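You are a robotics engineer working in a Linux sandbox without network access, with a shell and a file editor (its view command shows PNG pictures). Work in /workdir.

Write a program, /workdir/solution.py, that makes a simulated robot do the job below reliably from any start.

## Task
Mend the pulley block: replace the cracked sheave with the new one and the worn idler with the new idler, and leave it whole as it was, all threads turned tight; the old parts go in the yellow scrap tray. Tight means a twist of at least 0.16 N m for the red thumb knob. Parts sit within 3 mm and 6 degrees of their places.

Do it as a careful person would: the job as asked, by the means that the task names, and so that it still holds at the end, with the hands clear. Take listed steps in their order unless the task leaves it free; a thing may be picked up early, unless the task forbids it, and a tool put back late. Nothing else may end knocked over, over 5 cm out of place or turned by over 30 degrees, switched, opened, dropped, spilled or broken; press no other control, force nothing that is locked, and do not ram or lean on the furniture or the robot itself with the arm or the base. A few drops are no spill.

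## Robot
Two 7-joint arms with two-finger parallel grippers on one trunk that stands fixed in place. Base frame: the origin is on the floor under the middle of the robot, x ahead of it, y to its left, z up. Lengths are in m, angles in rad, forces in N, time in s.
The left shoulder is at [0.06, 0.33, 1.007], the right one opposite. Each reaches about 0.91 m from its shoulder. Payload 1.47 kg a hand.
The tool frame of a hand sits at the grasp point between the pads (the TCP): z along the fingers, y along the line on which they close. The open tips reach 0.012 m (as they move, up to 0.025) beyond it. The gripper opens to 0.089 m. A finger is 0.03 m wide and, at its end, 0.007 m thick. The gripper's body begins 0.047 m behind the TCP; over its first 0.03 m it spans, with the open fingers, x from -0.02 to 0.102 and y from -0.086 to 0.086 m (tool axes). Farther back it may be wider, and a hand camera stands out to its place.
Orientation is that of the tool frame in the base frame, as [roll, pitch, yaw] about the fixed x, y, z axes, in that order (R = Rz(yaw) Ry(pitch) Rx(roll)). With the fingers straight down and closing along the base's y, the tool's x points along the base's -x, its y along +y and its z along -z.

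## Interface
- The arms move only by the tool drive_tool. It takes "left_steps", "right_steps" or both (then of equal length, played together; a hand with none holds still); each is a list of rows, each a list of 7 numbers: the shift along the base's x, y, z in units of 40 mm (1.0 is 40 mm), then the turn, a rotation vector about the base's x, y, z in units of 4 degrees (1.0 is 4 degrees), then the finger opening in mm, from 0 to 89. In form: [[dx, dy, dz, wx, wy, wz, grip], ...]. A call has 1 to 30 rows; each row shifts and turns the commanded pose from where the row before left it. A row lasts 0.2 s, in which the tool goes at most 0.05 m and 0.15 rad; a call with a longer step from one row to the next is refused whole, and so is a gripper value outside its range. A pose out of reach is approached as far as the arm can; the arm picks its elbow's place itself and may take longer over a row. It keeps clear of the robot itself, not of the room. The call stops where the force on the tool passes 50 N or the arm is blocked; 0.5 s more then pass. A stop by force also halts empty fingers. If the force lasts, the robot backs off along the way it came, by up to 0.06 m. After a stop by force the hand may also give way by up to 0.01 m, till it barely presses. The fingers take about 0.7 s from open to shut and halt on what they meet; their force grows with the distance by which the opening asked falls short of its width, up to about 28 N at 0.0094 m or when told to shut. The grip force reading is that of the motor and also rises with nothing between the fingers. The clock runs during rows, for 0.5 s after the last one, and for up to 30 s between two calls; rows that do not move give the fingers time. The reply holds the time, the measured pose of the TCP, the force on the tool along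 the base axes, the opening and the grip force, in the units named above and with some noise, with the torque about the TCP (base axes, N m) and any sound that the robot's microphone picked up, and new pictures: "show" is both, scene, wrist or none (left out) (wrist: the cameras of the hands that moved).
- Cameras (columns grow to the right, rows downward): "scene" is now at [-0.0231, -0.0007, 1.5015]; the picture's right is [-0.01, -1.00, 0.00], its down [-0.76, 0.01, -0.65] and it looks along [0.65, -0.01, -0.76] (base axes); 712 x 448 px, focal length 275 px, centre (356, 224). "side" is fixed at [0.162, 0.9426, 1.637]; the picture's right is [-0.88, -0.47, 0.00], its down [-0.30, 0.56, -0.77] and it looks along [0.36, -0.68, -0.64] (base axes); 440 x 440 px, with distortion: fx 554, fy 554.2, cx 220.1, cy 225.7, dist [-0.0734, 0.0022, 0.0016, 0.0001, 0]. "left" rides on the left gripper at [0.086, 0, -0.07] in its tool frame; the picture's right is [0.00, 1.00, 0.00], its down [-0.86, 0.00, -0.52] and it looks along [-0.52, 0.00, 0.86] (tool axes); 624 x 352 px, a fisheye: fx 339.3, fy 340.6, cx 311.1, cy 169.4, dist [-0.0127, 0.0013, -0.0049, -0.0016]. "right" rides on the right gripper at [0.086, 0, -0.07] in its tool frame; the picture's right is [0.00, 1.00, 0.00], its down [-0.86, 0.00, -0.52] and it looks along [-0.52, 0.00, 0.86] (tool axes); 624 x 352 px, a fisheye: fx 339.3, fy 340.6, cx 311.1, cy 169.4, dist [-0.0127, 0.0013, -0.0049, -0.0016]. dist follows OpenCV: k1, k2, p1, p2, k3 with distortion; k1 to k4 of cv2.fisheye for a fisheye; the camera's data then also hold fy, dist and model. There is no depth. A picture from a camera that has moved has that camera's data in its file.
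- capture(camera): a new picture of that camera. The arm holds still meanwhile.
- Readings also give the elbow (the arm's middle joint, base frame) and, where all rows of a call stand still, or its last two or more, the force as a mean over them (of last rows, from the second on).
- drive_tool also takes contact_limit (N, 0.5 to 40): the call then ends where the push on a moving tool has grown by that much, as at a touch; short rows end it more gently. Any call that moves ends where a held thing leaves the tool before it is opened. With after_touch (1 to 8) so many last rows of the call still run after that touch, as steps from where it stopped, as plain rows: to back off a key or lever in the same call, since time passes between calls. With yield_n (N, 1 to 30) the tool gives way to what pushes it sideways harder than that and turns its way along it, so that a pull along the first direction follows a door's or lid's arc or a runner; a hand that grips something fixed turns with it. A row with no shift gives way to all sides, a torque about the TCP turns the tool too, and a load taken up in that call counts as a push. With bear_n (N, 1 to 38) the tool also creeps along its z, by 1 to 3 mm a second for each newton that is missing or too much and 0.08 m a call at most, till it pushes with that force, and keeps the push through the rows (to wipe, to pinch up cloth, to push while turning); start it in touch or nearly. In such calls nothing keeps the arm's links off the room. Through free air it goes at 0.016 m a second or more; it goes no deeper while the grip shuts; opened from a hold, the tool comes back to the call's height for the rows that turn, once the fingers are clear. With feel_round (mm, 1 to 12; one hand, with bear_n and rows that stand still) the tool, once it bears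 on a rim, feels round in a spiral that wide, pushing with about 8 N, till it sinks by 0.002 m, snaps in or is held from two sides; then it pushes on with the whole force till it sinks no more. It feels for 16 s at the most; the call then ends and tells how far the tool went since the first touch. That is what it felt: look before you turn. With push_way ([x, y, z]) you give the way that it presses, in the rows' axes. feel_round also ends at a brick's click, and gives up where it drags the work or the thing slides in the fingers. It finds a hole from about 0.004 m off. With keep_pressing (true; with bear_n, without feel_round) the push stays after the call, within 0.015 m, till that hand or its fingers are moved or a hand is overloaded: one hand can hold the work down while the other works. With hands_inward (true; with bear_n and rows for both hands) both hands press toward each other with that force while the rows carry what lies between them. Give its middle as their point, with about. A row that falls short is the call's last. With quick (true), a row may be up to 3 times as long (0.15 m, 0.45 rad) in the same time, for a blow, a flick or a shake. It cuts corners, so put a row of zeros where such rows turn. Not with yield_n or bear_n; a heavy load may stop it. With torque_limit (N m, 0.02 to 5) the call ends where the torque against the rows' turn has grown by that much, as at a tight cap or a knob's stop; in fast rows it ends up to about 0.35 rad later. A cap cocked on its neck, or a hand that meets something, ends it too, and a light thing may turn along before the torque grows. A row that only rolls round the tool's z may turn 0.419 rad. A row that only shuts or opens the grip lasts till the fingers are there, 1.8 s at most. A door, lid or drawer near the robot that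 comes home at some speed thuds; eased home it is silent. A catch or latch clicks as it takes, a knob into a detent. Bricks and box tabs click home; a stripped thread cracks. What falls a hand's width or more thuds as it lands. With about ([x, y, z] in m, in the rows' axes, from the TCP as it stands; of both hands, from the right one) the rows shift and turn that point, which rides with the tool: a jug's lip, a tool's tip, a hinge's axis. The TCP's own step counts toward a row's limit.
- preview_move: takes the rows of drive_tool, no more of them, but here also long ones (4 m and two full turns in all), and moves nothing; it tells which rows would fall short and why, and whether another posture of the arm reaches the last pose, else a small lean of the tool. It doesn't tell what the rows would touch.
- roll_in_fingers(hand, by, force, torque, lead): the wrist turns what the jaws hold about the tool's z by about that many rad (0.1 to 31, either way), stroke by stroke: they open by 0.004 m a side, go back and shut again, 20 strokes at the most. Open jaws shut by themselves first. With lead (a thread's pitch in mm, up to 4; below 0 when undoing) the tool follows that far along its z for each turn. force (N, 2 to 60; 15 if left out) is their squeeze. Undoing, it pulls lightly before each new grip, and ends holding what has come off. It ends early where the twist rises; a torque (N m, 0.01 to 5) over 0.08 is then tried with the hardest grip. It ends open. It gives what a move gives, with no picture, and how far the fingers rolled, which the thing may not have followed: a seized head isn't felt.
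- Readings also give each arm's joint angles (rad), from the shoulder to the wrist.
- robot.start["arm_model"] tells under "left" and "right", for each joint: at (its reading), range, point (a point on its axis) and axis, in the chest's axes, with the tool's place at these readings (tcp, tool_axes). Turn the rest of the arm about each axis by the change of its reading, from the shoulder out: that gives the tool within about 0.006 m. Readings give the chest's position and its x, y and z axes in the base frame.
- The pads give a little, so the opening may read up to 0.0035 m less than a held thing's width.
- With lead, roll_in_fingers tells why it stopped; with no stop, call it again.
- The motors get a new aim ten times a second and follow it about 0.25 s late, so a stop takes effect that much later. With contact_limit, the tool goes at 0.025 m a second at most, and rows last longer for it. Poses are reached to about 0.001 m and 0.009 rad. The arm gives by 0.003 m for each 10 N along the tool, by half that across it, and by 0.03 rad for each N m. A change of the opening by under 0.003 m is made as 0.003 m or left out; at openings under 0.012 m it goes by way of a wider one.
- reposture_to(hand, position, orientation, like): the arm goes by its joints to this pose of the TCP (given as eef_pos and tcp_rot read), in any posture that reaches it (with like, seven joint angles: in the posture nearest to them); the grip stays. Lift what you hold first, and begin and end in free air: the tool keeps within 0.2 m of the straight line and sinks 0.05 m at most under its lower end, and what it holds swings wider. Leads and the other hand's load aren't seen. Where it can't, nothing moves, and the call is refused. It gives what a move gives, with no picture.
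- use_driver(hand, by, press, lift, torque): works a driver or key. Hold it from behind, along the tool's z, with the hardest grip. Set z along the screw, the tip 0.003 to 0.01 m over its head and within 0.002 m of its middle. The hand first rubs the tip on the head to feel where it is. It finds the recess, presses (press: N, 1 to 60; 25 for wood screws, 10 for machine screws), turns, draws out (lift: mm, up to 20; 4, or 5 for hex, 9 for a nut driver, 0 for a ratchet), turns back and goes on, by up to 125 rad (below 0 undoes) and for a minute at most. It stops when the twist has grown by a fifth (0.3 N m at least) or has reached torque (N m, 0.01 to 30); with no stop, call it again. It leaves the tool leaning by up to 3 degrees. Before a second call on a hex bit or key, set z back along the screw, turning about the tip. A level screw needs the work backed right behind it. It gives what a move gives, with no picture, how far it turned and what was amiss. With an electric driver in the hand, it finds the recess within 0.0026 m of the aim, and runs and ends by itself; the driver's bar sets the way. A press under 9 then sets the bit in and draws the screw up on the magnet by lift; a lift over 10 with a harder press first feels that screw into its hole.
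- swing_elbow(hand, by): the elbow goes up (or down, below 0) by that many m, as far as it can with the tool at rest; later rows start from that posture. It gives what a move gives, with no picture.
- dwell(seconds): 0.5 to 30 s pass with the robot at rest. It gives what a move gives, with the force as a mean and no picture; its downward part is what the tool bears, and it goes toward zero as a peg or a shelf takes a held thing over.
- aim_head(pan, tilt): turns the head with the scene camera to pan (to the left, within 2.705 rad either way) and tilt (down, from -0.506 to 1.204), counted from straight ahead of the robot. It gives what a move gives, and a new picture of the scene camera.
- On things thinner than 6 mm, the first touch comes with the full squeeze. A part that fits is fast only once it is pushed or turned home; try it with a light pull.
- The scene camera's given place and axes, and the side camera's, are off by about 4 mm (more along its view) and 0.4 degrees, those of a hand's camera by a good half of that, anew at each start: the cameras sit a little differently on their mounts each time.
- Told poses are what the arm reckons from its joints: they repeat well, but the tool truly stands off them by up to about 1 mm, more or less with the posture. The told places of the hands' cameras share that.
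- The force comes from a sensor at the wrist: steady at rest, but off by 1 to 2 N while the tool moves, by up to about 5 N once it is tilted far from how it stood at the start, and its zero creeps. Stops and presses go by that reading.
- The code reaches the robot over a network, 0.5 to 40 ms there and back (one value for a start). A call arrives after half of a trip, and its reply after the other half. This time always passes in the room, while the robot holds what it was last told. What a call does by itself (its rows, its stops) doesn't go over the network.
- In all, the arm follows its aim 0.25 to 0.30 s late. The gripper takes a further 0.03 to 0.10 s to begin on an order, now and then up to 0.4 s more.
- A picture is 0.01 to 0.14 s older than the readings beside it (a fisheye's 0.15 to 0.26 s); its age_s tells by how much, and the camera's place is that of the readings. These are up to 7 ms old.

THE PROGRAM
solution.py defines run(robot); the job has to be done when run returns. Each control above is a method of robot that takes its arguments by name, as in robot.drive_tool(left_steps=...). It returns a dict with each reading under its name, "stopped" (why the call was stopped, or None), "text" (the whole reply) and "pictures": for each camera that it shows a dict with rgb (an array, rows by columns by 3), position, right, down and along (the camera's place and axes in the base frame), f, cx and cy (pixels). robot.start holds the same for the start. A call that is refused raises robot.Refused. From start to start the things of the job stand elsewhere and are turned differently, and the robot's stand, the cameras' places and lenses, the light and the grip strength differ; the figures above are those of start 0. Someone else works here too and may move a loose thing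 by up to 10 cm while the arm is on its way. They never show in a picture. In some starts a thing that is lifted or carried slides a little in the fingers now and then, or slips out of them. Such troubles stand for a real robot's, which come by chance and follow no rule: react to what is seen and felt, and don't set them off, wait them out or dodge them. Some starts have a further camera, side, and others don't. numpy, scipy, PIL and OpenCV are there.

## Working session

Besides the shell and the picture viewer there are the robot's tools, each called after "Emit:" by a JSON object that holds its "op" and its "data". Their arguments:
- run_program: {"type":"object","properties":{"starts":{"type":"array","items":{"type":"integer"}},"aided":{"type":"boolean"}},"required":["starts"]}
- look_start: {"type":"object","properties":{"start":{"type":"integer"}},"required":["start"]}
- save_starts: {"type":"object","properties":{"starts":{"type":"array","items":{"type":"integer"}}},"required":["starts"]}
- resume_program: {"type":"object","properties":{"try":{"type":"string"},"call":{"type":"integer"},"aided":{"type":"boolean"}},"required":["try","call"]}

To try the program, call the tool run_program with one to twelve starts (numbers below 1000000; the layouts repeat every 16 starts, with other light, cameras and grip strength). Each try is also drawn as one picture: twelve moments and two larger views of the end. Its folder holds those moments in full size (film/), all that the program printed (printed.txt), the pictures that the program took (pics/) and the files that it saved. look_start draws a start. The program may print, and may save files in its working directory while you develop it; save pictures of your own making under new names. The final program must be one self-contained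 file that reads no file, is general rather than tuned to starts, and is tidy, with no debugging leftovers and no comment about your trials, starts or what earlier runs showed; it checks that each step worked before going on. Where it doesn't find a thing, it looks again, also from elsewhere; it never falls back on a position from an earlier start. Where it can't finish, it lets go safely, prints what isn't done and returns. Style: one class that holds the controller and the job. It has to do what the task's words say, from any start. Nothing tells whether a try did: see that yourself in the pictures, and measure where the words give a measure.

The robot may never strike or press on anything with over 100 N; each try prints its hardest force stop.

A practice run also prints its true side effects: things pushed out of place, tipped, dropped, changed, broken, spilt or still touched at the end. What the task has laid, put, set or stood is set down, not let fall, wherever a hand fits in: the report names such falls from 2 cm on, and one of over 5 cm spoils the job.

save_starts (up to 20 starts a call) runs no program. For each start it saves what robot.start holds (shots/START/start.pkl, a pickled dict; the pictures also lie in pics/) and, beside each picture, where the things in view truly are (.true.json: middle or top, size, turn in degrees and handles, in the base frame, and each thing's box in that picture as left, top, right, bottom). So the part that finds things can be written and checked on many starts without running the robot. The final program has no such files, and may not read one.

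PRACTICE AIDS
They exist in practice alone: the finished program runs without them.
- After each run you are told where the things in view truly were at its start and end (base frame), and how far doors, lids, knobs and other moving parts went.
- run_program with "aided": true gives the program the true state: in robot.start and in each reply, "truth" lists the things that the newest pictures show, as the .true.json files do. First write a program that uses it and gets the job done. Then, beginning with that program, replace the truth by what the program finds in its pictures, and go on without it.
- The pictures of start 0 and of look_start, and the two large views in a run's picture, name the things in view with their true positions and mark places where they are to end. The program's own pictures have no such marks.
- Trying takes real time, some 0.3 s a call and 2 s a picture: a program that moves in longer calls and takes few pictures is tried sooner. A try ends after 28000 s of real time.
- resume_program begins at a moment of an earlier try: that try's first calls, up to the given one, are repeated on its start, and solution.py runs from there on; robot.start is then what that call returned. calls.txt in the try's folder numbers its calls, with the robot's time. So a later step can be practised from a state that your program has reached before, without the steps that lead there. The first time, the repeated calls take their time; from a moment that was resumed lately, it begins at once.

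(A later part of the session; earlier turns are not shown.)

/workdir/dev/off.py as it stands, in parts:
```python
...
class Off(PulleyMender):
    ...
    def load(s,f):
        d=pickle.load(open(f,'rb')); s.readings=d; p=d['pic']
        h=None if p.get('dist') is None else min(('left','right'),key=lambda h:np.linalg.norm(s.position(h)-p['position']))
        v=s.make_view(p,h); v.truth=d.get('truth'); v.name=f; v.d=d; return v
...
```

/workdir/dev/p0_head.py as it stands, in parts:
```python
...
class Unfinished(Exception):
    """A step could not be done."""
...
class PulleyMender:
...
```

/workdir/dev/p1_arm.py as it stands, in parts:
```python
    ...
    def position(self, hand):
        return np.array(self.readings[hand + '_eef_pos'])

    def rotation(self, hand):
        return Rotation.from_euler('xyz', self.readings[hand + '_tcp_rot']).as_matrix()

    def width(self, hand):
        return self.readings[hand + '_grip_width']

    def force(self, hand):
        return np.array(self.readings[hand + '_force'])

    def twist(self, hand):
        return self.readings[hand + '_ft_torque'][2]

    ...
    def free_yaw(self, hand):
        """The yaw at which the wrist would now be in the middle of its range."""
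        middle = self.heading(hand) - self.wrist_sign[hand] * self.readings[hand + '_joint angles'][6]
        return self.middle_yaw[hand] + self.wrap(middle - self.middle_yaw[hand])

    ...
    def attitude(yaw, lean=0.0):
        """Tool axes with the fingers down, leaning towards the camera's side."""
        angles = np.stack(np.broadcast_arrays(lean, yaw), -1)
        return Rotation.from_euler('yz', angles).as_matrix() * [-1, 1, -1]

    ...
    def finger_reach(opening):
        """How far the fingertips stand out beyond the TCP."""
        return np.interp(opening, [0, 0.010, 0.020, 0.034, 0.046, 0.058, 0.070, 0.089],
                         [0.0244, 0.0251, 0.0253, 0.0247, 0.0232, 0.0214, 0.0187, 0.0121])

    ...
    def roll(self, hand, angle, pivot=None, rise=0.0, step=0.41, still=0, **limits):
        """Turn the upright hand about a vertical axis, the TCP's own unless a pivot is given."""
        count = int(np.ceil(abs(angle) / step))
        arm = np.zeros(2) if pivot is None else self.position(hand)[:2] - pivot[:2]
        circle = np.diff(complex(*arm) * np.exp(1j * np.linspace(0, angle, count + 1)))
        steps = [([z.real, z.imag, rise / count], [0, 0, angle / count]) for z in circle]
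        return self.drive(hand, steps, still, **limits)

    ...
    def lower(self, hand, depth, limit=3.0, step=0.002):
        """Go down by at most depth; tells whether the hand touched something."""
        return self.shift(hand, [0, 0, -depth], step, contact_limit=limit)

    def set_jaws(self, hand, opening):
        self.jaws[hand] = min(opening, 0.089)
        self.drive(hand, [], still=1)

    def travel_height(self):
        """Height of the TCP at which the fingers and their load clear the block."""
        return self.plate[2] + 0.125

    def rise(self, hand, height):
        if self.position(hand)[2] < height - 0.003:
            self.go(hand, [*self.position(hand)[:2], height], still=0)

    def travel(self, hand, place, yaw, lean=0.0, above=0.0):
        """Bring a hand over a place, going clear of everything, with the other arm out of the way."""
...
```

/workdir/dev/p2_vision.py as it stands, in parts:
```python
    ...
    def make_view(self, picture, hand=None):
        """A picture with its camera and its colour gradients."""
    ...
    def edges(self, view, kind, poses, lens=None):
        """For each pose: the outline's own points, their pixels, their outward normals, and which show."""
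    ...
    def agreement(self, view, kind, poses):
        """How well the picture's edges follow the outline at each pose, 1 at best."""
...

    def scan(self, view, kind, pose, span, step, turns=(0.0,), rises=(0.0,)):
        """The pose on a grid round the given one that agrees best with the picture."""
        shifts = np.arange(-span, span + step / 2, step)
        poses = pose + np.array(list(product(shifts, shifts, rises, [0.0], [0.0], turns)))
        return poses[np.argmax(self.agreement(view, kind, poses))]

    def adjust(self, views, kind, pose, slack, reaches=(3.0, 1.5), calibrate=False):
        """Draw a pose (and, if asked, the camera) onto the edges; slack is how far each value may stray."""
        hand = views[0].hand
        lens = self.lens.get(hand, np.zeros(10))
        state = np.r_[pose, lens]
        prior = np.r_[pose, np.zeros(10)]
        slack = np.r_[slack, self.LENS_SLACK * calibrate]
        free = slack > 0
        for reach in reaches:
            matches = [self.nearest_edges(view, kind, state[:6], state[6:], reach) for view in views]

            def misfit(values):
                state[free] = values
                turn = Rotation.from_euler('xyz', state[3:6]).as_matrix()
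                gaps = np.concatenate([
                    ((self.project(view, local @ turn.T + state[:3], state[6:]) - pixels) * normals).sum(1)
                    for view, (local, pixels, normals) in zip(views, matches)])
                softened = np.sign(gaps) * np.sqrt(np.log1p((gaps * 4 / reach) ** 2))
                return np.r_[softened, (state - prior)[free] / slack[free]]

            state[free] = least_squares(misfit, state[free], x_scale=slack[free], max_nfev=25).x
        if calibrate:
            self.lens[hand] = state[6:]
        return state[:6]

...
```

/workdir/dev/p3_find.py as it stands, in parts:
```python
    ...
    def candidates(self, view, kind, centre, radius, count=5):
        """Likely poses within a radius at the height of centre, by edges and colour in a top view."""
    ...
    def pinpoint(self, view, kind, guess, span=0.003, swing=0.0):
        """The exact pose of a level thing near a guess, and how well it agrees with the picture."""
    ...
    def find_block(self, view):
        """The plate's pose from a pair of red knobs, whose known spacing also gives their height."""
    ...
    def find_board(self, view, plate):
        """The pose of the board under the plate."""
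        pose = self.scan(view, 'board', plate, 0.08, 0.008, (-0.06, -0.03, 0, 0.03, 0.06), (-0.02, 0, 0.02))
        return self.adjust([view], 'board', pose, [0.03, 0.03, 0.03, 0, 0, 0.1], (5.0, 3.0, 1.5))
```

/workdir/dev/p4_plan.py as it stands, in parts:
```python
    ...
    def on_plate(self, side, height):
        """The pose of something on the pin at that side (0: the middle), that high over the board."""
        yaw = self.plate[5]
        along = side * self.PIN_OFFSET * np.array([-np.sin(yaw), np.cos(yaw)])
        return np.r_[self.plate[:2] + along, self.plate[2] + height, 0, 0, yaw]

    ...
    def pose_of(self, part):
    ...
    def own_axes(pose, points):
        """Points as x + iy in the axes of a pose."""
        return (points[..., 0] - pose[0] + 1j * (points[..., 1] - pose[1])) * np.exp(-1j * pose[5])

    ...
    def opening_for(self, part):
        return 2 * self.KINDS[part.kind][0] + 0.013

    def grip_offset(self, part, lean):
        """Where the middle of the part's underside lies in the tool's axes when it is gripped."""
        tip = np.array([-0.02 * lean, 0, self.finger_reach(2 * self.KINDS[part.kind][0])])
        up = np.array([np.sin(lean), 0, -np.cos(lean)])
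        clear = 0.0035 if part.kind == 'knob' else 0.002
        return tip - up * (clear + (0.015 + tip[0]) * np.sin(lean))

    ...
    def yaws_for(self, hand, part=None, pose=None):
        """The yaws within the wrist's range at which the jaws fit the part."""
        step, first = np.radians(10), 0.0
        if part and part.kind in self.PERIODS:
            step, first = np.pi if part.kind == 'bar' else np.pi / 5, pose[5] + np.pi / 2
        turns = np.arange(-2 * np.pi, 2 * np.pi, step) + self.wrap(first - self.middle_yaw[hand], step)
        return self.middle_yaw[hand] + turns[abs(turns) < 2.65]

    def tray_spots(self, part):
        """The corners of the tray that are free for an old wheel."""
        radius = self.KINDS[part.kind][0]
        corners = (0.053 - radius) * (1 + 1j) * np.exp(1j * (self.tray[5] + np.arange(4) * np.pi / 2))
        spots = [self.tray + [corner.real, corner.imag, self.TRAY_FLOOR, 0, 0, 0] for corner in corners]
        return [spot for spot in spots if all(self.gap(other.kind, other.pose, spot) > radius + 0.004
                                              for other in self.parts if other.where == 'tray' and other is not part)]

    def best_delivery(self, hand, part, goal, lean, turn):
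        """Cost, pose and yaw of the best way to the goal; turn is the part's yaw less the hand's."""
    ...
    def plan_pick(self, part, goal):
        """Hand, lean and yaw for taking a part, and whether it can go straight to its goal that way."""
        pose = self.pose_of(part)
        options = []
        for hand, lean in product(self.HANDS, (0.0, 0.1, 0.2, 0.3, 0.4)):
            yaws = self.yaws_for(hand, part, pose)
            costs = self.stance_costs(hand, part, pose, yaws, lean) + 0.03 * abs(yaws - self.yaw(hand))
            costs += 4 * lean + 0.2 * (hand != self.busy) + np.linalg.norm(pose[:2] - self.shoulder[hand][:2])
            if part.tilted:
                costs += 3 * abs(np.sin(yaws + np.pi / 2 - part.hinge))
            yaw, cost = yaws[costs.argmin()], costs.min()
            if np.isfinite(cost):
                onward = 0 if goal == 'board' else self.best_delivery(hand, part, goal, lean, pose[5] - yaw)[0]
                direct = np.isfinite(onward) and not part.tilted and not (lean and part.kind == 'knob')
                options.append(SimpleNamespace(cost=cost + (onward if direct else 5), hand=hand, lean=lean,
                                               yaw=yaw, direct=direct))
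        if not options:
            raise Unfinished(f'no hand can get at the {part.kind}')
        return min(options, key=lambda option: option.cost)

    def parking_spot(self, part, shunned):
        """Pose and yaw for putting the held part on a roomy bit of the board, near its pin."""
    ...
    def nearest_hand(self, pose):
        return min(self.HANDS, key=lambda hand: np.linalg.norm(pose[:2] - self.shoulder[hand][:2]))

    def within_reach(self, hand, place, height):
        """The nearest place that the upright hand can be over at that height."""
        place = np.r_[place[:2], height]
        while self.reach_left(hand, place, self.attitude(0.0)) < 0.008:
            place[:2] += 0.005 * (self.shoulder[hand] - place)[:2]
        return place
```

```bash
cd /workdir; python - <<'E'
s=open('/workdir/dev/p2_vision.py').read()
a=s.index("    def scan("); b=s.index("    def adjust(")
s=s[:a]+'''    def scan(self, view, kind, pose, span, step, turns=(0.0,), rises=(0.0,), tilts=(0.0,)):
        """The best pose on a grid round the given one; rises go along the line of sight, tilts keep the top in place."""
        shifts = np.arange(-span, span + step / 2, step)
        changes = np.array(list(product(shifts, shifts, rises, tilts, tilts, turns)))
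        poses = pose + changes
        up = np.array([0, 0, self.KINDS[kind][2]])
        sight = pose[:3] + up - view.place
        poses[:, :2] += changes[:, 2:3] * sight[:2] / sight[2]
        poses[:, :3] += Rotation.from_euler('xyz', pose[3:]).apply(up) - Rotation.from_euler('xyz', poses[:, 3:]).apply(up)
        return poses[np.argmax(self.agreement(view, kind, poses))]

'''+s[b:]
open('/workdir/dev/p2_vision.py','w').write(s)
E
cat > dev/p5_look.py <<'E'
    # ------------------------------------------------------------------ looking

    def look(self, camera):
        picture = self.robot.capture(camera=camera)['pictures'][camera]
        return self.make_view(picture, camera if camera in self.HANDS else None)

    def overviews(self):
        """Pictures of the whole bench with the arms out of the way, from one side after another."""
        for hand in self.HANDS:
            self.rest(hand)
        yield self.look('scene')
        for pan in (0.0, 0.5, -0.5):
            self.readings.update(self.robot.aim_head(pan=pan, tilt=0.85))
            yield self.look('scene')

    def survey(self):
        """Find the block, the board, the tray and the new wheels, and list the parts."""
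        found = {}
        for view in self.overviews():
            plate = self.find_block(view)
            if plate is None:
                continue
            board = self.find_board(view, plate)
            self.plate = self.adjust([view], 'plate', np.r_[plate[:2], board[2], plate[3:]], [0.02, 0.02, 0, 0, 0, 0.1], (5.0, 2.0))
            self.board = board
            for kind in ('tray', 'new sheave', 'new idler'):
                found[kind] = self.bench_spots(view, kind)[:1] or found.get(kind)
            if all(found.values()):
                break
        if not found.get('tray'):
            raise Unfinished('the pulley block or the scrap tray is not to be seen')
        self.tray = np.r_[found['tray'][0][:5], self.board[5]]
        for kind, side in (('knob', 1), ('knob', -1), ('bar', 0), ('spacer', 1), ('spacer', -1), ('old sheave', 1),
                           ('old idler', -1), ('new sheave', 1), ('new idler', -1)):
            new = kind.startswith('new')
            pose = (found[kind] or [self.board])[0] if new else self.plate
            self.parts.append(SimpleNamespace(kind=kind, side=side, where='loose' if new else 'pin', pose=pose.copy(),
                                              tilted=False, done=False))

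    def bench_spots(self, view, kind):
        """Where an overview shows something like this, places on the board first."""
        spots = self.candidates(view, kind, self.board, 0.5)
        return sorted(spots, key=lambda spot: max(self.gap('board', self.board, spot), 0))

    def calibrate(self, hand, first):
        """Measure the block from several sides, and with it the hand's camera."""
        views = []
        for turn, above, side in ((-2.5, 0.07, 0), (-1.3, -0.015, 1), (0.0, 0.03, 0), (1.3, -0.015, -1), (2.5, 0.0, 0)):
            place = self.within_reach(hand, self.on_plate(side, 0), self.travel_height() + above)
            self.travel(hand, place, self.middle_yaw[hand] + turn * self.wrist_sign[hand], above=above)
            views.append(self.look(hand))
            if first and len(views) == 1:
                self.meet_block(hand, views[0])
        slack = [0.005, 0.005, 0.0002 if first else 0.0007, 0, 0, 0.03]
        plate = self.adjust(views, 'plate', self.plate, slack, (10.0, 6.0, 3.0), calibrate=True)
        plate = self.adjust(views, 'block', np.r_[plate[:2], self.plate[2], plate[3:]], slack, (3.0, 2.0, 1.5), True)
        if np.median([self.agreement(view, 'plate', plate[None]) for view in views]) < 0.45:
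            raise Unfinished(f'the {hand} camera cannot make out the block')
        self.plate = np.r_[plate[:2], self.plate[2], plate[3:]]

    def meet_block(self, hand, view):
        """Correct the overview's places by a near look, and their height by touching the cover bar."""
        rough = self.plate
        plate = self.scan(view, 'plate', rough, 0.027, 0.003, np.arange(-2, 3) * 0.025, np.arange(-4, 5) * 0.005)
        self.plate = self.adjust([view], 'plate', plate, [0.01, 0.01, 0.01, 0, 0, 0.05], (5.0, 3.0, 1.5))
        if self.agreement(view, 'plate', self.plate[None])[0] < 0.4:
            raise Unfinished('the block is not where the overview showed it')
        bar_top = self.SEATS['bar'] + self.KINDS['bar'][2] + self.finger_reach(0)
        self.set_jaws(hand, 0.0)
        self.go(hand, self.plate[:3] + [0, 0, bar_top + 0.018])
        if not self.lower(hand, 0.036):
            raise Unfinished('the cover bar cannot be felt')
        self.plate[2] = self.position(hand)[2] - bar_top
        self.rise(hand, self.travel_height())
        self.set_jaws(hand, 0.089)
        for pose in (self.board, self.tray, *(part.pose for part in self.parts)):
            pose[:3] += (self.plate - rough)[:3]

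    def follow_plate(self, view):
        """Measure the plate anew, as it may have shifted."""
        plate = self.adjust([view], 'plate', self.plate, [0.001, 0.001, 0, 0, 0, 0.01], (5.0, 3.0, 1.5))
        score = self.agreement(view, 'plate', plate[None])[0]
        if score < 0.55:
            other, other_score = self.pinpoint(view, 'plate', self.plate, 0.012, 0.08)
            if other_score > score + 0.1:
                plate, score = other, other_score
        if score > 0.3:
            self.plate = plate

    def locate(self, view, part, radius=0.13):
        """The pose of a loose part as a hand's camera shows it, or None."""
        kind = part.kind
        others = [self.pose_of(other) for other in self.parts if other is not part and other.kind == kind]
        guess = np.r_[part.pose[:2], self.plate[2], 0, 0, part.pose[5]]
        best, best_score = self.pinpoint(view, kind, guess, 0.004, 0.63 if kind == 'knob' else 0.05)
        if best_score < 0.7:
            for spot in self.candidates(view, kind, guess, radius, 4):
                pose, score = self.pinpoint(view, kind, spot, 0.002, 0.05)
                if score > best_score and all(np.linalg.norm((pose - other)[:2]) > 0.015 for other in others):
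                    best, best_score = pose, score
        if 0.15 < best_score < 0.7 and kind.startswith(('new', 'old')):
            pose = self.scan(view, kind, best, 0.0045, 0.0015, rises=np.arange(-2, 4) * 0.006, tilts=np.arange(-3, 4) * 0.13)
            pose = self.adjust([view], kind, pose, [0.005, 0.005, 0.005, 0.1, 0.1, 0])
            score = self.agreement(view, kind, pose[None])[0]
            if score > best_score + 0.1:
                best, best_score = pose, score
        if best_score < 0.55 or self.edges(view, kind, best[None])[3].mean() < 0.75:
            return None
        if kind in self.PERIODS:
            best[5] = part.pose[5] + self.wrap(best[5] - part.pose[5], self.PERIODS[kind])
        return best

    def note(self, part, pose):
        """Record where a loose part lies, as the level pose at which to grip it. Tells how far off the old one was."""
        up = Rotation.from_euler('xyz', pose[3:]).apply([0, 0, 1])
        half = self.KINDS[part.kind][2] / 2
        middle = pose[:3] + half * up
        part.tilted, part.hinge = up[2] < np.cos(0.12), np.arctan2(up[0], -up[1])
        old, part.pose = part.pose, np.r_[middle[:2], max(middle[2] - half, self.plate[2]), 0, 0, pose[5]]
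        turned = abs(pose[5] - old[5]) * self.KINDS[part.kind][1] * (part.kind in self.PERIODS)
        return max(np.linalg.norm((part.pose - old)[:2]), turned)

    def follow_parts(self, view, but):
        """Update the coloured loose parts that a picture shows. Tells whether any has moved."""
        moved = False
        for part in self.parts:
            if part is not but and part.where == 'loose' and self.KINDS[part.kind][3]:
                pose = self.locate(view, part)
                if pose is not None:
                    moved |= self.note(part, pose) > 0.008
        return moved

    def search(self, part, hand):
        """Look for a missing part: from higher up and other sides, then all over the board."""
        def places():
            yield part.pose
            if self.KINDS[part.kind][3]:
                yield from self.bench_spots(next(self.overviews()), part.kind)[:3]
            for along, across in product((0.0, 0.15, -0.15, 0.3, -0.3), (-0.06, 0.06)):
                shift = complex(across, along) * np.exp(1j * self.board[5])
                yield self.board + [shift.real, shift.imag, 0, 0, 0, 0]

        for index, place in enumerate(places()):
            hand = self.nearest_hand(place) if index else hand
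            part.pose = np.r_[place[:5], part.pose[5]]
            for turn in (0.0, 1.6) if index < 4 else (0.0,):
                over = self.within_reach(hand, place, self.travel_height() + 0.04)
                self.travel(hand, over, self.middle_yaw[hand] + turn, above=0.04)
                pose = self.locate(self.look(hand), part, 0.16)
                if pose is not None:
                    self.note(part, pose)
                    return
        raise Unfinished(f'the {part.kind} is not to be found')

    def measure_held(self, view):
        """Measure how the part sits in the fingers. Tells how far that is from what was thought, and how sure."""
        held = self.held
        guess = self.pose_of(held.part)
        pose, score = self.pinpoint(view, held.part.kind, guess, 0.005, 0.3 * (held.part.kind == 'knob'))
        if score > 0.25:
            held.offset = (pose[:3] - view.tcp) @ view.tool
            held.turn += self.wrap(pose[5] - guess[5])
        return np.linalg.norm((pose - guess)[:2]), score

E
cat > dev/p6_hand.py <<'E'
    # ------------------------------------------------------------------ taking and putting

    def grip_place(self, part, yaw, lean):
        return self.pose_of(part)[:3] - self.attitude(yaw, lean) @ self.grip_offset(part, lean)

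    def grasp(self, hand, part, lean):
        """Shut the fingers on a part. Tells whether it is between them."""
        pose = self.pose_of(part)
        self.set_jaws(hand, 0.0)
        if abs(self.width(hand) + 0.001 - 2 * self.KINDS[part.kind][0]) > 0.004:
            self.set_jaws(hand, self.opening_for(part))
            return False
        offset = (pose[:3] - self.position(hand)) @ self.rotation(hand)
        self.held = SimpleNamespace(hand=hand, part=part, lean=lean, width=self.width(hand), offset=offset * [1, 0, 1],
                                    turn=pose[5] - self.yaw(hand), score=0.0)
        part.where = 'hand'
        return True

    def release(self, where):
        """Open the fingers where they are and go up."""
        hand, part = self.held.hand, self.held.part
        part.pose = self.pose_of(part)
        part.where, part.tilted, self.held = where, False, None
        self.set_jaws(hand, self.opening_for(part) - 0.002)
        self.rise(hand, self.travel_height())

    def pick(self, part, goal):
        """Take a part off its pin or the board. Tells whether it can go straight to its goal."""
        for _ in range(8):
            plan = self.plan_pick(part, goal)
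            hand = plan.hand
            self.jaws[hand] = self.opening_for(part) + 0.01 * part.tilted
            self.travel(hand, self.grip_place(part, plan.yaw, plan.lean), plan.yaw, plan.lean)
            view = self.look(hand)
            self.follow_parts(view, but=part)
            if part.where == 'pin':
                self.follow_plate(view)
            elif not self.approach(part, plan, view):
                continue
            if self.close_in(part, plan):
                self.held.score = self.measure_held(self.look(hand))[1]
                self.lift_off(hand, part)
                return plan.direct
        raise Unfinished(f'the {part.kind} cannot be gripped')

    def approach(self, part, plan, view):
        """Go down to just over a loose part, as long as it stays where the plan has it."""
        tilted = part.tilted
        for near in (False, True):
            pose = self.locate(self.look(plan.hand) if near else view, part)
            if pose is None:
                self.search(part, plan.hand)
                return False
            if self.note(part, pose) > 0.012 or part.tilted > tilted:
                return False
            if part.kind in self.PERIODS:
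                yaws = self.yaws_for(plan.hand, part, part.pose)
                plan.yaw = yaws[np.argmin(abs(yaws - plan.yaw))]
            if not near:
                above = self.KINDS[part.kind][2] + 0.012 + 0.01 * part.tilted
                self.go(plan.hand, self.grip_place(part, plan.yaw, plan.lean) + [0, 0, above], plan.yaw, plan.lean, still=2)
        return True

    def close_in(self, part, plan):
        """Feel the way down round a part and grip it."""
        hand = plan.hand
        place = self.grip_place(part, plan.yaw, plan.lean)
        above = self.KINDS[part.kind][2] + 0.006 + 0.01 * part.tilted
        self.go(hand, place + [0, 0, above], plan.yaw, plan.lean, tolerance=0.001)
        if self.lower(hand, self.position(hand)[2] - place[2], 4.0, 0.004):
            if self.position(hand)[2] > place[2] + 0.004:
                return False
            self.shift(hand, [0, 0, 0.001])
        return self.grasp(hand, part, plan.lean)

    def lift_off(self, hand, part):
        """Lift the held part, with care while it is on its pin."""
        for _ in range(5):
            pose = self.pose_of(part)
            rest = self.plate[2] + self.PIN_TOP + 0.004 - pose[2]
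            on_pin = min(np.linalg.norm((pose - self.on_plate(side, 0))[:2]) for side in (1, 0, -1)) < 0.006
            if rest < 0.001 or not on_pin or not self.shift(hand, [0, 0, rest], 0.005, contact_limit=6.0):
                return self.rise(hand, self.travel_height())
            self.shift(hand, [0, 0, -0.002], still=2)
            self.give_way(hand)
        raise Unfinished(f'the {part.kind} is stuck on its pin')

    def give_way(self, hand):
        """Move a little the way the held part is being pushed sideways."""
        push = (self.force(hand) - self.held.free_force)[:2]
        self.shift(hand, [*np.clip(0.00025 * push, -0.001, 0.001), 0])

    def carry_place(self, pose, yaw):
        """Where the TCP has to be for the held part to be at a pose."""
        return pose[:3] - self.attitude(yaw, self.held.lean) @ self.held.offset

    def set_down(self, pose, yaw, where):
        """Lower the held part till it rests at a pose, and let go. Tells whether the way was free."""
        hand, part = self.held.hand, self.held.part
        place = self.carry_place(pose, yaw)
        self.go(hand, place + [0, 0, 0.03], yaw, self.held.lean)
        touched = self.lower(hand, 0.018, step=0.005) or self.lower(hand, 0.018)
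        if not touched or self.position(hand)[2] - place[2] > 0.007 + 0.015 * part.tilted:
            return False
        self.release(where)
        part.pose[2] = pose[2]
        return True

    def park(self, part):
        """Put the held part on a free bit of the board."""
        hand, shunned = self.held.hand, []
        for _ in range(6):
            pose, yaw = self.parking_spot(part, shunned)
            self.travel(hand, self.carry_place(pose, yaw), yaw, self.held.lean)
            if self.follow_parts(self.look(hand), but=part):
                continue
            if self.set_down(pose, yaw, 'loose'):
                return
            shunned.append((part.kind, pose))
        raise Unfinished(f'the {part.kind} cannot be put down')

    def follow_tray(self, view):
        """Measure the tray. Tells whether it was seen."""
        pose, score = self.pinpoint(view, 'tray', self.tray, 0.006, 0.05)
        if score < 0.6:
            for spot in self.candidates(view, 'tray', self.tray, 0.13, 2):
                pose, score = max((pose, score), self.pinpoint(view, 'tray', spot, 0.003, 0.03), key=lambda fit: fit[1])
        if score < 0.45:
            return False
        pose[5] = self.tray[5] + self.wrap(pose[5] - self.tray[5], np.pi / 2)
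        for part in self.parts:
            if part.where == 'tray':
                inside = self.own_axes(self.tray, part.pose) * np.exp(1j * pose[5])
                part.pose[:2] = pose[:2] + [inside.real, inside.imag]
        self.tray = pose
        return True

    def scrap(self, part):
        """Lay the held old wheel in the tray."""
        hand, lean, sure = self.held.hand, self.held.lean, False
        for attempt in range(6):
            cost, pose, yaw = self.best_delivery(hand, part, 'tray', lean, self.held.turn)
            if not np.isfinite(cost):
                return self.park(part)
            self.travel(hand, self.carry_place(pose, yaw), yaw, lean)
            if sure and self.set_down(pose, yaw, 'tray'):
                return
            self.rise(hand, self.travel_height())
            sure = self.follow_tray(self.look(hand))
            if not sure and attempt:
                self.park(part)
                self.tray[:2] = (self.bench_spots(next(self.overviews()), 'tray') or [self.tray])[0][:2]
                return

E
cat > dev/p7_fit.py <<'E'
    # ------------------------------------------------------------------ pins and threads

    def fit(self, part, fussy):
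        """Put the held part on its pin; if it won't go, or (when fussy) has slid, park it for a new grip."""
        hand, lean = self.held.hand, self.held.lean
        cost, seat, yaw = self.best_delivery(hand, part, 'pin', lean, self.held.turn)
        if part.kind == 'knob':
            yaw = self.middle_yaw[hand] + self.STROKE / 2
        if np.isfinite(cost):
            self.travel(hand, self.carry_place(seat, yaw), yaw, lean)
            for _ in range(2):
                view = self.look(hand)
                self.follow_plate(view)
                slid, score = self.measure_held(view)
                if fussy and (slid > 0.002 or score < self.held.score - 0.25):
                    break
                if self.thread_on(part, yaw):
                    return self.screw_down(part) if part.kind == 'knob' else self.release('pin')
                self.go(hand, [*self.position(hand)[:2], self.travel_height()], still=2)
        self.park(part)

    def thread_on(self, part, yaw):
        """Lower the held part over its pin, trying round about if it lands on top. Tells whether it went on."""
        hand, lean = self.held.hand, self.held.lean
        seat = self.seat(part)
        if part.kind == 'bar':
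            yaw += self.wrap(seat[5] - self.held.turn - yaw)
        top = self.carry_place(np.r_[seat[:2], self.plate[2] + self.PIN_TOP], yaw)
        spacing = 0.0012 if part.kind in ('knob', 'bar') else 0.002
        ring = np.exp(1j * (yaw + np.array([0, 3, 1, 4, 2, 5]) * np.pi / 3))
        for offset in spacing * np.r_[0, ring, 1.8j * ring]:
            self.go(hand, top + [offset.real, offset.imag, 0.004], yaw, lean, tolerance=0.0003)
            self.held.free_force = self.force(hand)
            touched = self.lower(hand, 0.012)
            sunk = top[2] - self.position(hand)[2]
            if part.kind == 'knob':
                if touched and sunk > 0.0022 and self.start_thread(hand):
                    return True
                self.rise(hand, top[2] + 0.006)
                self.go(hand, yaw=yaw)
            elif not touched:
                return self.slide_home(part)
            else:
                self.shift(hand, [0, 0, max(sunk, 0) + 0.003])
        return False

    def slide_home(self, part):
        """Slide the held part down its pin to its seat. Tells whether it got there."""
        hand = self.held.hand
        for limit in (3.0, 4.0, 5.0, 6.0, 7.0):
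            rest = self.pose_of(part)[2] - self.seat(part)[2]
            if rest < 0.008 or not self.lower(hand, rest - 0.004, limit, 0.005):
                self.lower(hand, 0.01, limit)
            if self.pose_of(part)[2] - self.seat(part)[2] < 0.003:
                return True
            self.give_way(hand)
        self.lift_off(hand, part)
        return False

    def holds_on_thread(self, hand):
        """Pull lightly at the held knob. Tells whether the thread keeps it."""
        self.shift(hand, [0, 0, 0.0035], still=2)
        return self.force(hand)[2] < self.held.free_force[2] - 1.8

    def start_thread(self, hand):
        """Turn the knob that sits on its stud, pressing lightly. Tells whether the thread took it."""
        axis = self.pose_of(self.held.part)
        self.shift(hand, [0, 0, -0.002], still=1)
        self.roll(hand, -self.STROKE, axis, -self.STROKE_LEAD)
        self.shift(hand, [0, 0, 0.0015])
        return self.holds_on_thread(hand)

    def knob_stance(self, hand, knob, yaw):
        """The yaw next to the given one with a lobe facing a jaw, and the TCP's place for gripping so."""
        yaw += self.wrap(knob.pose[5] + np.pi / 2 - yaw, np.pi / 5)
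        lobe = 0.001 * np.sign(np.cos(5 * (yaw + np.pi / 2 - knob.pose[5])))
        place = self.grip_place(knob, yaw, 0.0) + lobe * self.attitude(yaw)[:, 1]
        return yaw, place + [0, 0, knob.raised]

    def regrip_knob(self, hand, knob, direction):
        """With open fingers, wind the wrist back and grip the knob for a stroke in that direction."""
        yaw, place = self.knob_stance(hand, knob, self.free_yaw(hand) - direction * self.STROKE / 2)
        self.go(hand, place, yaw, 0.0, tolerance=0.0005)
        free_force, free_twist = self.force(hand), self.twist(hand)
        if not self.grasp(hand, knob, 0.0):
            raise Unfinished('a knob is not on its stud')
        self.held.free_force, self.held.free_twist = free_force, free_twist
        self.held.offset = (self.seat(knob)[:3] + [0, 0, knob.raised] - self.position(hand)) @ self.rotation(hand)

    def ungrip_knob(self, hand, knob):
        knob.pose = self.pose_of(knob)
        knob.where, self.held = 'pin', None
        self.set_jaws(hand, self.opening_for(knob))

    def over_knob(self, hand, knob, yaw):
        """Look at a knob on its stud and put the open fingers round it."""
        self.jaws[hand] = self.opening_for(knob)
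        self.travel(hand, self.seat(knob), yaw)
        view = self.look(hand)
        self.follow_plate(view)
        pose, score = self.pinpoint(view, 'knob', self.seat(knob) + [0, 0, knob.raised, 0, 0, 0], 0.004, 0.63)
        if score < 0.4:
            raise Unfinished('a knob is not on its stud')
        knob.pose = pose
        yaw, place = self.knob_stance(hand, knob, yaw)
        self.go(hand, place + [0, 0, 0.024], yaw, 0.0)
        if self.lower(hand, 0.023, 4.0, 0.005):
            raise Unfinished('the fingers do not go round a knob')

    def unscrew(self, knob):
        """Turn a knob off its stud and lift it."""
        hand = self.nearest_hand(self.seat(knob))
        self.over_knob(hand, knob, self.middle_yaw[hand] - self.STROKE / 2)
        for _ in range(20):
            self.regrip_knob(hand, knob, 1)
            self.roll(hand, self.STROKE, self.seat(knob), self.STROKE_LEAD)
            knob.raised = min(knob.raised + self.STROKE_LEAD, 0.007)
            if not self.holds_on_thread(hand):
                return self.lift_off(hand, knob)
            self.ungrip_knob(hand, knob)
        raise Unfinished('a knob does not come off')

    def screw_down(self, knob):
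        """Run the started knob down its thread and tighten it."""
        hand = self.held.hand
        knob.raised = 0.006
        for _ in range(20):
            self.ungrip_knob(hand, knob)
            self.regrip_knob(hand, knob, -1)
            if self.roll(hand, -self.STROKE, self.seat(knob), -self.STROKE_LEAD, torque_limit=0.07):
                self.ungrip_knob(hand, knob)
                self.regrip_knob(hand, knob, -0.5)
                if self.roll(hand, -0.9, self.seat(knob), step=0.04, torque_limit=self.TIGHT):
                    self.ungrip_knob(hand, knob)
                    knob.raised = 0.0
                    return self.rise(hand, self.travel_height())
            knob.raised = max(knob.raised - self.STROKE_LEAD, 0.0)
        raise Unfinished('a knob does not get tight')

E
cat > dev/p8_job.py <<'E'
    # ------------------------------------------------------------------ the job

    def transfer(self, part, goal):
        """Bring a part to the board, the tray or its pin, whatever happens on the way."""
        for attempt in range(8):
            try:
                if part.kind == 'knob' and part.where == 'pin':
                    self.unscrew(part)
                    self.park(part)
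                elif not self.pick(part, goal) or goal == 'board':
                    self.park(part)
                elif goal == 'tray':
                    self.scrap(part)
                else:
                    self.fit(part, fussy=attempt < 3)
            except Slipped:
                self.recover(part)
                continue
            if part.where == {'board': 'loose'}.get(goal, goal):
                return
        raise Unfinished(f'the {part.kind} does not get to the {goal}')

    def recover(self, part):
        """Find a part that has slipped out of the fingers."""
        hand = self.held.hand
        part.pose = self.pose_of(part)
        part.where, self.held = 'loose', None
        self.rise(hand, self.travel_height())
        self.set_jaws(hand, 0.089)
        self.search(part, hand)

    def tell_wheels_apart(self, hand):
        """See which pin carries the large wheel."""
        self.travel(hand, self.plate, self.middle_yaw[hand])
        view = self.look(hand)
        self.follow_plate(view)
        wheels = [part for part in self.parts if part.kind.endswith(('sheave', 'idler'))]
        scores = [sum(self.pinpoint(view, part.kind, self.on_plate(way * part.side, self.SEATS['sheave']))[1]
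                      for part in wheels if part.where == 'pin') for way in (1, -1)]
        if scores[1] > scores[0]:
            for part in wheels:
                part.side = -part.side

    def named(self, *kinds):
        return [part for kind in kinds for part in self.parts if part.kind == kind]

    def mend(self):
        self.survey()
        main = self.nearest_hand(self.plate)
        self.calibrate(main, first=True)
        self.calibrate(self.HANDS[main == self.HANDS[0]], first=False)
        for part in self.named('knob', 'bar'):
            self.transfer(part, 'board')
        self.tell_wheels_apart(self.busy)
        for part in self.named('spacer'):
            self.transfer(part, 'board')
        for part in self.named('old idler', 'old sheave'):
            self.transfer(part, 'tray')
            part.done = True
        for part in self.named('new idler', 'new sheave', 'spacer', 'bar', 'knob'):
            self.transfer(part, 'pin')
            part.done = True

    def let_go(self):
        """Put down what is in hand."""
        try:
            if self.held:
                self.lift_off(self.held.hand, self.held.part)
                self.park(self.held.part)
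        except (Unfinished, Slipped, self.robot.Refused):
            if self.held:
                self.release('loose')

    def work(self):
        try:
            self.mend()
            print('The pulley block is mended.')
        except (Unfinished, self.robot.Refused) as reason:
            left = [part.kind for part in self.parts if not part.done] or ['everything']
            print(f'Stopped: {reason}. Not done: {", ".join(left)}.')
            self.let_go()
        for hand in self.HANDS:
            self.rest(hand)


def run(robot):
    PulleyMender(robot).work()
E
python - <<'E'
s=open('/workdir/dev/p5_look.py').read()
s=s.replace("tilted=False, done=False","raised=0.0, tilted=False, done=False")
open('/workdir/dev/p5_look.py','w').write(s)
s=open('/workdir/dev/p6_hand.py').read()
s=s.replace("""        pose = self.pose_of(part)
        self.set_jaws(hand, 0.0)""","""        pose, free_force = self.pose_of(part), self.force(hand)
        self.set_jaws(hand, 0.0)""").replace("turn=pose[5] - self.yaw(hand), score=0.0)","turn=pose[5] - self.yaw(hand), score=0.0, free_force=free_force)")
open('/workdir/dev/p6_hand.py','w').write(s)
s=open('/workdir/dev/p7_fit.py').read()
s=s.replace("        free_force, free_twist = self.force(hand), self.twist(hand)\n","").replace("        self.held.free_force, self.held.free_twist = free_force, free_twist\n","")
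open('/workdir/dev/p7_fit.py','w').write(s)
E
cat > dev/dbg.py <<'E'


# ---------------- development logging (not part of the final program)
import pickle, traceback, functools
np.set_printoptions(precision=1, suppress=True, linewidth=200)
TN={'knob':'red thumb knob','spacer':'brass spacer','bar':'cover bar','tray':'yellow scrap tray','old sheave':'cracked sheave','old idler':'worn idler','plate':'pulley bracket'}
LOG=open('log.txt','w',buffering=1)
def L(*a): print(*a,file=LOG)
class Spy:
    def __init__(s,r): s.r=r; s.start=r.start; s.Refused=r.Refused; s.n=0; s.truth=r.start.get('truth')
    def __getattr__(s,name):
        def f(**k):
            rep=getattr(s.r,name)(**k); s.n+=1
            if rep.get('truth'): s.truth=rep['truth']
            if name=='drive_tool':
                h='left' if 'left_steps' in k else 'right'; rows=np.array(k[h+'_steps']); t=rows.sum(0)
                ex=' | '.join(l for l in rep['text'].split('\n') if not l.startswith(('left_','right_','time','chest','head','left joints','right joints')))
                L(f"    #{s.n} t{rep['time']:.0f} {h[0]} n{len(rows)} d{t[:3]*40} w{t[5]*4:.0f} g{rows[-1,6]:.0f}",*[f'{a[:3]}={b}' for a,b in k.items() if 'steps' not in a],'->',np.array(rep[h+'_eef_pos'])*1e3,'F',np.array(rep[h+'_force']),'Tz',rep[h+'_ft_torque'][2],'W%.1f'%(rep[h+'_grip_width']*1e3),'j7 %.2f'%rep[h+'_joint angles'][6],ex[:110])
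            return rep
        return f
class Dbg(PulleyMender):
    def look(s,cam):
        rep=s.robot.capture(camera=cam); pic=rep['pictures'][cam]
        d={k:v for k,v in s.readings.items() if k not in('pictures','arm_model')}; d['truth']=rep.get('truth')
        d['pic']={k:v for k,v in pic.items() if k!='rgb'}; d['png']=cv2.imencode('.png',pic['rgb'])[1]
        d['state']={k:v for k,v in vars(s).items() if k not in('robot','readings')}; d['stack']=[f.name for f in traceback.extract_stack()[-5:-1] if f.name!='w']
        pickle.dump(d,open(f'snap_{s.robot.n:04d}.pkl','wb')); L(f'    #{s.robot.n} look',cam,d['stack'][-1])
        return s.make_view(pic,cam if cam in s.HANDS else None)
    def err(s,kind,pose):
        ts=[t for t in s.robot.truth or [] if t['name']==TN.get(kind,kind)]
        if pose is None: return 'None'
        if not ts: return f'{kind} at {pose[:3]*1e3} rpy{np.degrees(pose[3:])}'
        t=min(ts,key=lambda t:np.linalg.norm(np.array(t['centre'])-pose[:3]))
        return f"{kind} at {pose[:3]*1e3} rpy{np.degrees(pose[3:])} ERR {(pose[:3]-np.r_[t['centre'][:2],t['foot_top_z'][0]])*1e3} tyaw {t['yaw']+90} tilt {t['tilt']}"
def wrap(name,after=None,before=True):
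    g=getattr(PulleyMender,name)
    def w(s,*a,**k):
        args=[getattr(x,'kind',None) or (x if isinstance(x,(str,bool)) else '') for x in a]
        if before: L(('== ' if name=='transfer' else '  ')+name,*args,f"t{s.readings['time']:.0f}")
        try: r=g(s,*a,**k)
        except Exception as e: L('  !!',name,repr(e)); raise
        if after: L('  >',name,after(s,r,*a))
        return r
    setattr(Dbg,name,w)
for n in 'transfer pick park scrap fit unscrew screw_down recover search lift_off release'.split(): wrap(n)
wrap('survey',lambda s,r:[s.err('plate',s.plate),s.err('tray',s.tray)]+[s.err(p.kind,p.pose) for p in s.parts[-2:]])
wrap('calibrate',lambda s,r,h:(s.err('plate',s.plate),s.lens[h]*1e3))
wrap('meet_block',lambda s,r,*a:s.err('plate',s.plate))
wrap('follow_plate',lambda s,r,v:s.err('plate',s.plate)+' score %.2f'%s.agreement(v,'plate',s.plate[None])[0],False)
wrap('follow_tray',lambda s,r,v:(r,s.err('tray',s.tray)),False)
wrap('locate',lambda s,r,v,p,*a:p.kind+' None' if r is None else s.err(p.kind,r)+' score %.2f'%s.agreement(v,p.kind,r[None])[0],False)
wrap('measure_held',lambda s,r,v:s.err(s.held.part.kind,s.pose_of(s.held.part))+' moved %.1f score %.2f'%(r[0]*1e3,r[1])+f' off {s.held.offset*1e3}',False)
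wrap('plan_pick',lambda s,r,*a:f'{r.hand} lean {r.lean} yaw {np.degrees(r.yaw):.0f} cost {r.cost:.2f} direct {r.direct}',False)
wrap('parking_spot',lambda s,r,*a:f'{(r[0]-s.plate)[:2]*1e3} turn {np.degrees(r[0][5]):.0f} yaw {np.degrees(r[1]):.0f}',False)
for n in 'thread_on slide_home start_thread holds_on_thread set_down close_in'.split(): wrap(n,lambda s,r,*a:r,False)
def run(robot):
    m=Dbg(Spy(robot))
    try: m.work()
    except Exception: L(traceback.format_exc()); print(traceback.format_exc()[-600:])
    L('END t',m.readings['time'])
E
cat > dev/build.sh <<'E'
cd /workdir; cat dev/p[0-9]_*.py > dev/main.py; if [ "$1" = final ]; then cp dev/main.py solution.py; else cat dev/main.py dev/dbg.py > solution.py; fi; python -m py_compile solution.py && wc -l dev/main.py; python -m pyflakes dev/main.py 2>/dev/null
E
sh dev/build.sh
```

```text
1190 dev/main.py
```

```bash
cd /workdir; cat > dev/t9.py <<'E'
from off import *
import json,sys
class R:
    Refused=KeyError
    def __init__(s,d): s.start=d
    def capture(s,camera): return s.start
    def aim_head(s,**k): return {}
for s in map(int,sys.argv[1:]):
    d=pickle.load(open(f'shots/{s}/start.pkl','rb')); m=PulleyMender(R(d)); m.rest=lambda h:None
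    t=time.time()
    try: m.survey()
    except Unfinished as e: print(s,e); continue
    print('START',s,m.plate[:3],m.board[:3]-m.plate[:3],m.tray[:2]-m.plate[:2],[p.pose[:2] for p in m.parts[-2:]],'%.1fs'%(time.time()-t))
    o=[]
    for kinds,goal in ((('knob','bar','spacer'),'board'),(('old idler','old sheave'),'tray'),(('new idler','new sheave','spacer','bar','knob'),'pin')):
        for p in m.named(*kinds):
            t=time.time(); pl=m.plan_pick(p,goal); m.busy=pl.hand
            m.held=SimpleNamespace(hand=pl.hand,lean=pl.lean,turn=m.pose_of(p)[5]-pl.yaw,part=p)
            if goal=='board': pose,yaw=m.parking_spot(p,[]); p.where='loose'; c=0
            else: c,pose,yaw=m.best_delivery(pl.hand,p,goal,pl.lean,m.held.turn); p.where=goal
            if pose is None: o.append(f'{p.kind} RELAY'); continue
            p.pose=pose
            o.append(f'{p.kind[-6:]} {pl.hand[0]}{pl.lean or ""} y{np.degrees(pl.yaw):.0f} c{pl.cost:.1f}>{((pose-m.plate)[:2]*1e3).round().astype(int)} y{np.degrees(yaw):.0f}'+(f' T{np.degrees(pose[5]):.0f}' if p.kind=='bar' else '')+(f' {time.time()-t:.1f}s' if time.time()-t>1 else ''))
    print('  ',' | '.join(o))
E
python dev/t9.py 1 3 6 7 15 2>&1 | tail -20
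```

```text
START 1 [0.53 0.07 0.77] [ 0.03 -0.    0.  ] [-0.02 -0.26] [array([0.55, 0.25]), array([0.44, 0.23])] 0.6s
   knob l y18 c0.7>[112  29] y50 | knob l y18 c0.6>[112 -51] y60 | bar l y90 c0.6>[112 169] y90 T-0 | spacer l y60 c0.8>[-38 229] y10 | spacer l y60 c0.9>[  82 -141] y10 |  idler l0.1 y60 c2.1>[ -45 -231] y50 | sheave r y-60 c1.9>[   9 -285] y-40 |  idler l y10 c0.6>[  0 -47] y80 | sheave l y10 c0.6>[ 0 47] y260 | spacer l y10 c0.9>[ 0 47] y260 | spacer l y10 c1.2>[  0 -47] y80 | bar l y90 c0.8>[0 0] y90 T-0 | knob l y54 c0.8>[ 0 47] y260 | knob l y90 c0.8>[  0 -47] y80
START 3 [ 0.67 -0.08  0.78] [ 0.03 -0.    0.  ] [-0.05 -0.24] [array([0.72, 0.17]), array([0.71, 0.07])] 0.6s
   knob r y-18 c1.1>[-59 158] y-0 | knob r y-18 c0.7>[  73 -181] y-0 | bar r y-90 c0.7>[-88  -2] y-90 T0 | spacer r y-60 c1.2>[  73 -251] y-0 | spacer r y-60 c1.0>[   3 -132] y-260 |  idler r0.1 y-60 c2.2>[ -16 -211] y-40 | sheave r y-60 c2.0>[ -70 -266] y-130 |  idler r0.3 y-130 c2.4>[  0 -47] y-260 | sheave l0.1 y90 c2.0>[ 0 47] y120 | spacer r y-0 c1.7>[ 0 47] y-80 | spacer r y-260 c1.2>[  0 -47] y-260 | bar r0.1 y-90 c2.4>[0 0] y-90 T0 | knob r y-18 c1.3>[ 0 47] y-80 | knob r y-18 c1.2>[  0 -47] y10
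START 6 [0.67 0.12 0.78] [ 0.03 -0.    0.  ] [-0.05 -0.25] [array([0.61, 0.47]), array([0.63, 0.29])] 0.5s
   knob l y18 c0.8>[ 37 159] y-0 | knob l y18 c0.7>[ 13 229] y-0 | bar l y90 c0.7>[ 53 299] y-0 T-90 | spacer l y60 c0.9>[-67 240] y-0 | spacer l y60 c1.0>[ -70 -130] y30 |  idler l0.1 y60 c2.3>[ -79 -221] y130 | sheave l0.3 y60 c3.2>[ -25 -275] y130 |  idler l y-0 c0.6>[  0 -47] y80 | sheave l y-0 c0.7>[ 0 47] y260 | spacer l y-0 c1.0>[ 0 47] y260 | spacer l y30 c1.0>[  0 -47] y80 | bar l y-0 c0.9>[0 0] y90 T-0 | knob l y18 c0.8>[ 0 47] y-10 | knob l y18 c0.7>[  0 -47] y80
START 7 [0.68 0.11 0.78] [ 0.03 -0.    0.  ] [-0.03 -0.26] [array([0.61, 0.34]), array([0.74, 0.35])] 0.6s
   knob l y18 c0.9>[  1 159] y-0 | knob l y18 c0.7>[ -59 -131] y50 | bar l y90 c0.7>[ 21 309] y0 T-90 | spacer l y60 c0.9>[-69 149] y-0 | spacer l y60 c1.0>[ 66 149] y-0 |  idler l0.1 y80 c2.6>[ -62 -234] y140 | sheave l0.4 y70 c3.8>[  -8 -288] y140 |  idler l y-0 c0.9>[  0 -47] y80 | sheave l y-0 c0.7>[ 0 47] y260 | spacer l y-0 c1.0>[ 0 47] y260 | spacer l y-0 c1.3>[  0 -47] y80 | bar l y0 c0.8>[0 0] y90 T0 | knob l y18 c0.8>[ 0 47] y260 | knob l y54 c0.8>[  0 -47] y80
START 15 [ 0.52 -0.02  0.77] [ 0.03 -0.    0.  ] [-0.02 -0.26] [array([0.53, 0.25]), array([ 0.42, -0.04])] 0.4s
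   knob l y18 c0.8>[  1 160] y-0 | knob l y18 c0.6>[111  10] y40 | bar l y90 c0.6>[-69 219] y90 T0 | spacer l y60 c0.9>[ 71 150] y-0 | spacer l y60 c0.9>[121  80] y10 |  idler r0.1 y-60 c2.3>[   6 -228] y-40 | sheave r y-60 c1.7>[ -47 -282] y-130 |  idler r y-0 c0.6>[  0 -47] y-260 | sheave l y-0 c0.8>[ 0 47] y260 | spacer l y-0 c1.0>[ 0 47] y260 | spacer l y10 c1.0>[  0 -47] y80 | bar l y90 c0.7>[0 0] y90 T0 | knob l y18 c0.6>[ 0 47] y-10 | knob l y90 c0.8>[  0 -47] y80
```

```bash
cd /workdir; python - <<'E'
s=open('dev/p4_plan.py').read()
s=s.replace('''        """The corners of the tray that are free for an old wheel."""''','''        """The places round the tray's middle that are free for an old wheel."""''')
s=s.replace("""        corners = (0.053 - radius) * (1 + 1j) * np.exp(1j * (self.tray[5] + np.arange(4) * np.pi / 2))
        spots = [self.tray + [corner.real, corner.imag, self.TRAY_FLOOR, 0, 0, 0] for corner in corners]""","""        ring = 0.031 * np.exp(1j * (self.tray[5] + np.arange(8) * np.pi / 4))
        spots = [self.tray + [offset.real, offset.imag, self.TRAY_FLOOR, 0, 0, 0] for offset in ring]""")
open('dev/p4_plan.py','w').write(s)
s=open('dev/p5_look.py').read()
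s=s.replace("""        spots = self.candidates(view, kind, self.board, 0.5)
""","""        spots = self.candidates(view, kind, self.board, 0.5)
        if kind == 'tray':
            spots = [self.scan(view, kind, spot, 0.04, 0.004, np.arange(-5, 5) * np.pi / 20) for spot in spots]
""").replace("self.tray = np.r_[found['tray'][0][:5], self.board[5]]","self.tray = found['tray'][0]")
s=s.replace("self.tray[:2] = (self.bench_spots","self.tray[:2] = (self.bench_spots")
open('dev/p5_look.py','w').write(s)
E
python dev/t9.py 3 7 2>&1 | tail; sh dev/build.sh
```

```text
START 3 [ 0.67 -0.08  0.78] [ 0.03 -0.    0.  ] [-0.06 -0.23] [array([0.72, 0.17]), array([0.71, 0.07])] 0.8s
   knob r y-18 c1.1>[-59 158] y-0 | knob r y-18 c0.7>[  68 -161] y-0 | bar r y-90 c0.7>[-88  -2] y-90 T0 | spacer r y-60 c1.2>[  63 -231] y-0 | spacer r y-60 c1.0>[  64 -291] y-0 |  idler r y-60 c0.7>[ -31 -233] y-0 | sheave r y-60 c0.9>[ -93 -233] y-0 |  idler r0.3 y-130 c2.4>[  0 -47] y-260 | sheave l0.1 y90 c2.0>[ 0 47] y120 | spacer r y-0 c1.5>[ 0 47] y-80 | spacer r y-0 c1.2>[  0 -47] y-260 | bar r0.1 y-90 c2.4>[0 0] y-90 T0 | knob r y-18 c1.3>[ 0 47] y-80 | knob r y-54 c1.1>[  0 -47] y10
START 7 [0.68 0.11 0.78] [ 0.03 -0.    0.  ] [-0.02 -0.26] [array([0.61, 0.34]), array([0.74, 0.35])] 0.7s
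   knob l y18 c0.9>[  1 159] y-0 | knob l y18 c0.7>[ -59 -131] y50 | bar l y90 c0.7>[ 21 309] y0 T-90 | spacer l y60 c0.9>[-69 149] y-0 | spacer l y60 c1.0>[ 66 149] y-0 |  idler l0.2 y80 c2.0>[ -47 -264] y160 | sheave r0.4 y-120 c3.1>[  15 -264] y-170 |  idler l y-0 c1.1>[  0 -47] y80 | sheave l y-0 c0.7>[ 0 47] y260 | spacer l y-0 c1.0>[ 0 47] y260 | spacer l y-0 c1.3>[  0 -47] y80 | bar l y0 c0.8>[0 0] y90 T0 | knob l y18 c0.8>[ 0 47] y260 | knob l y54 c0.8>[  0 -47] y80
1192 dev/main.py
```

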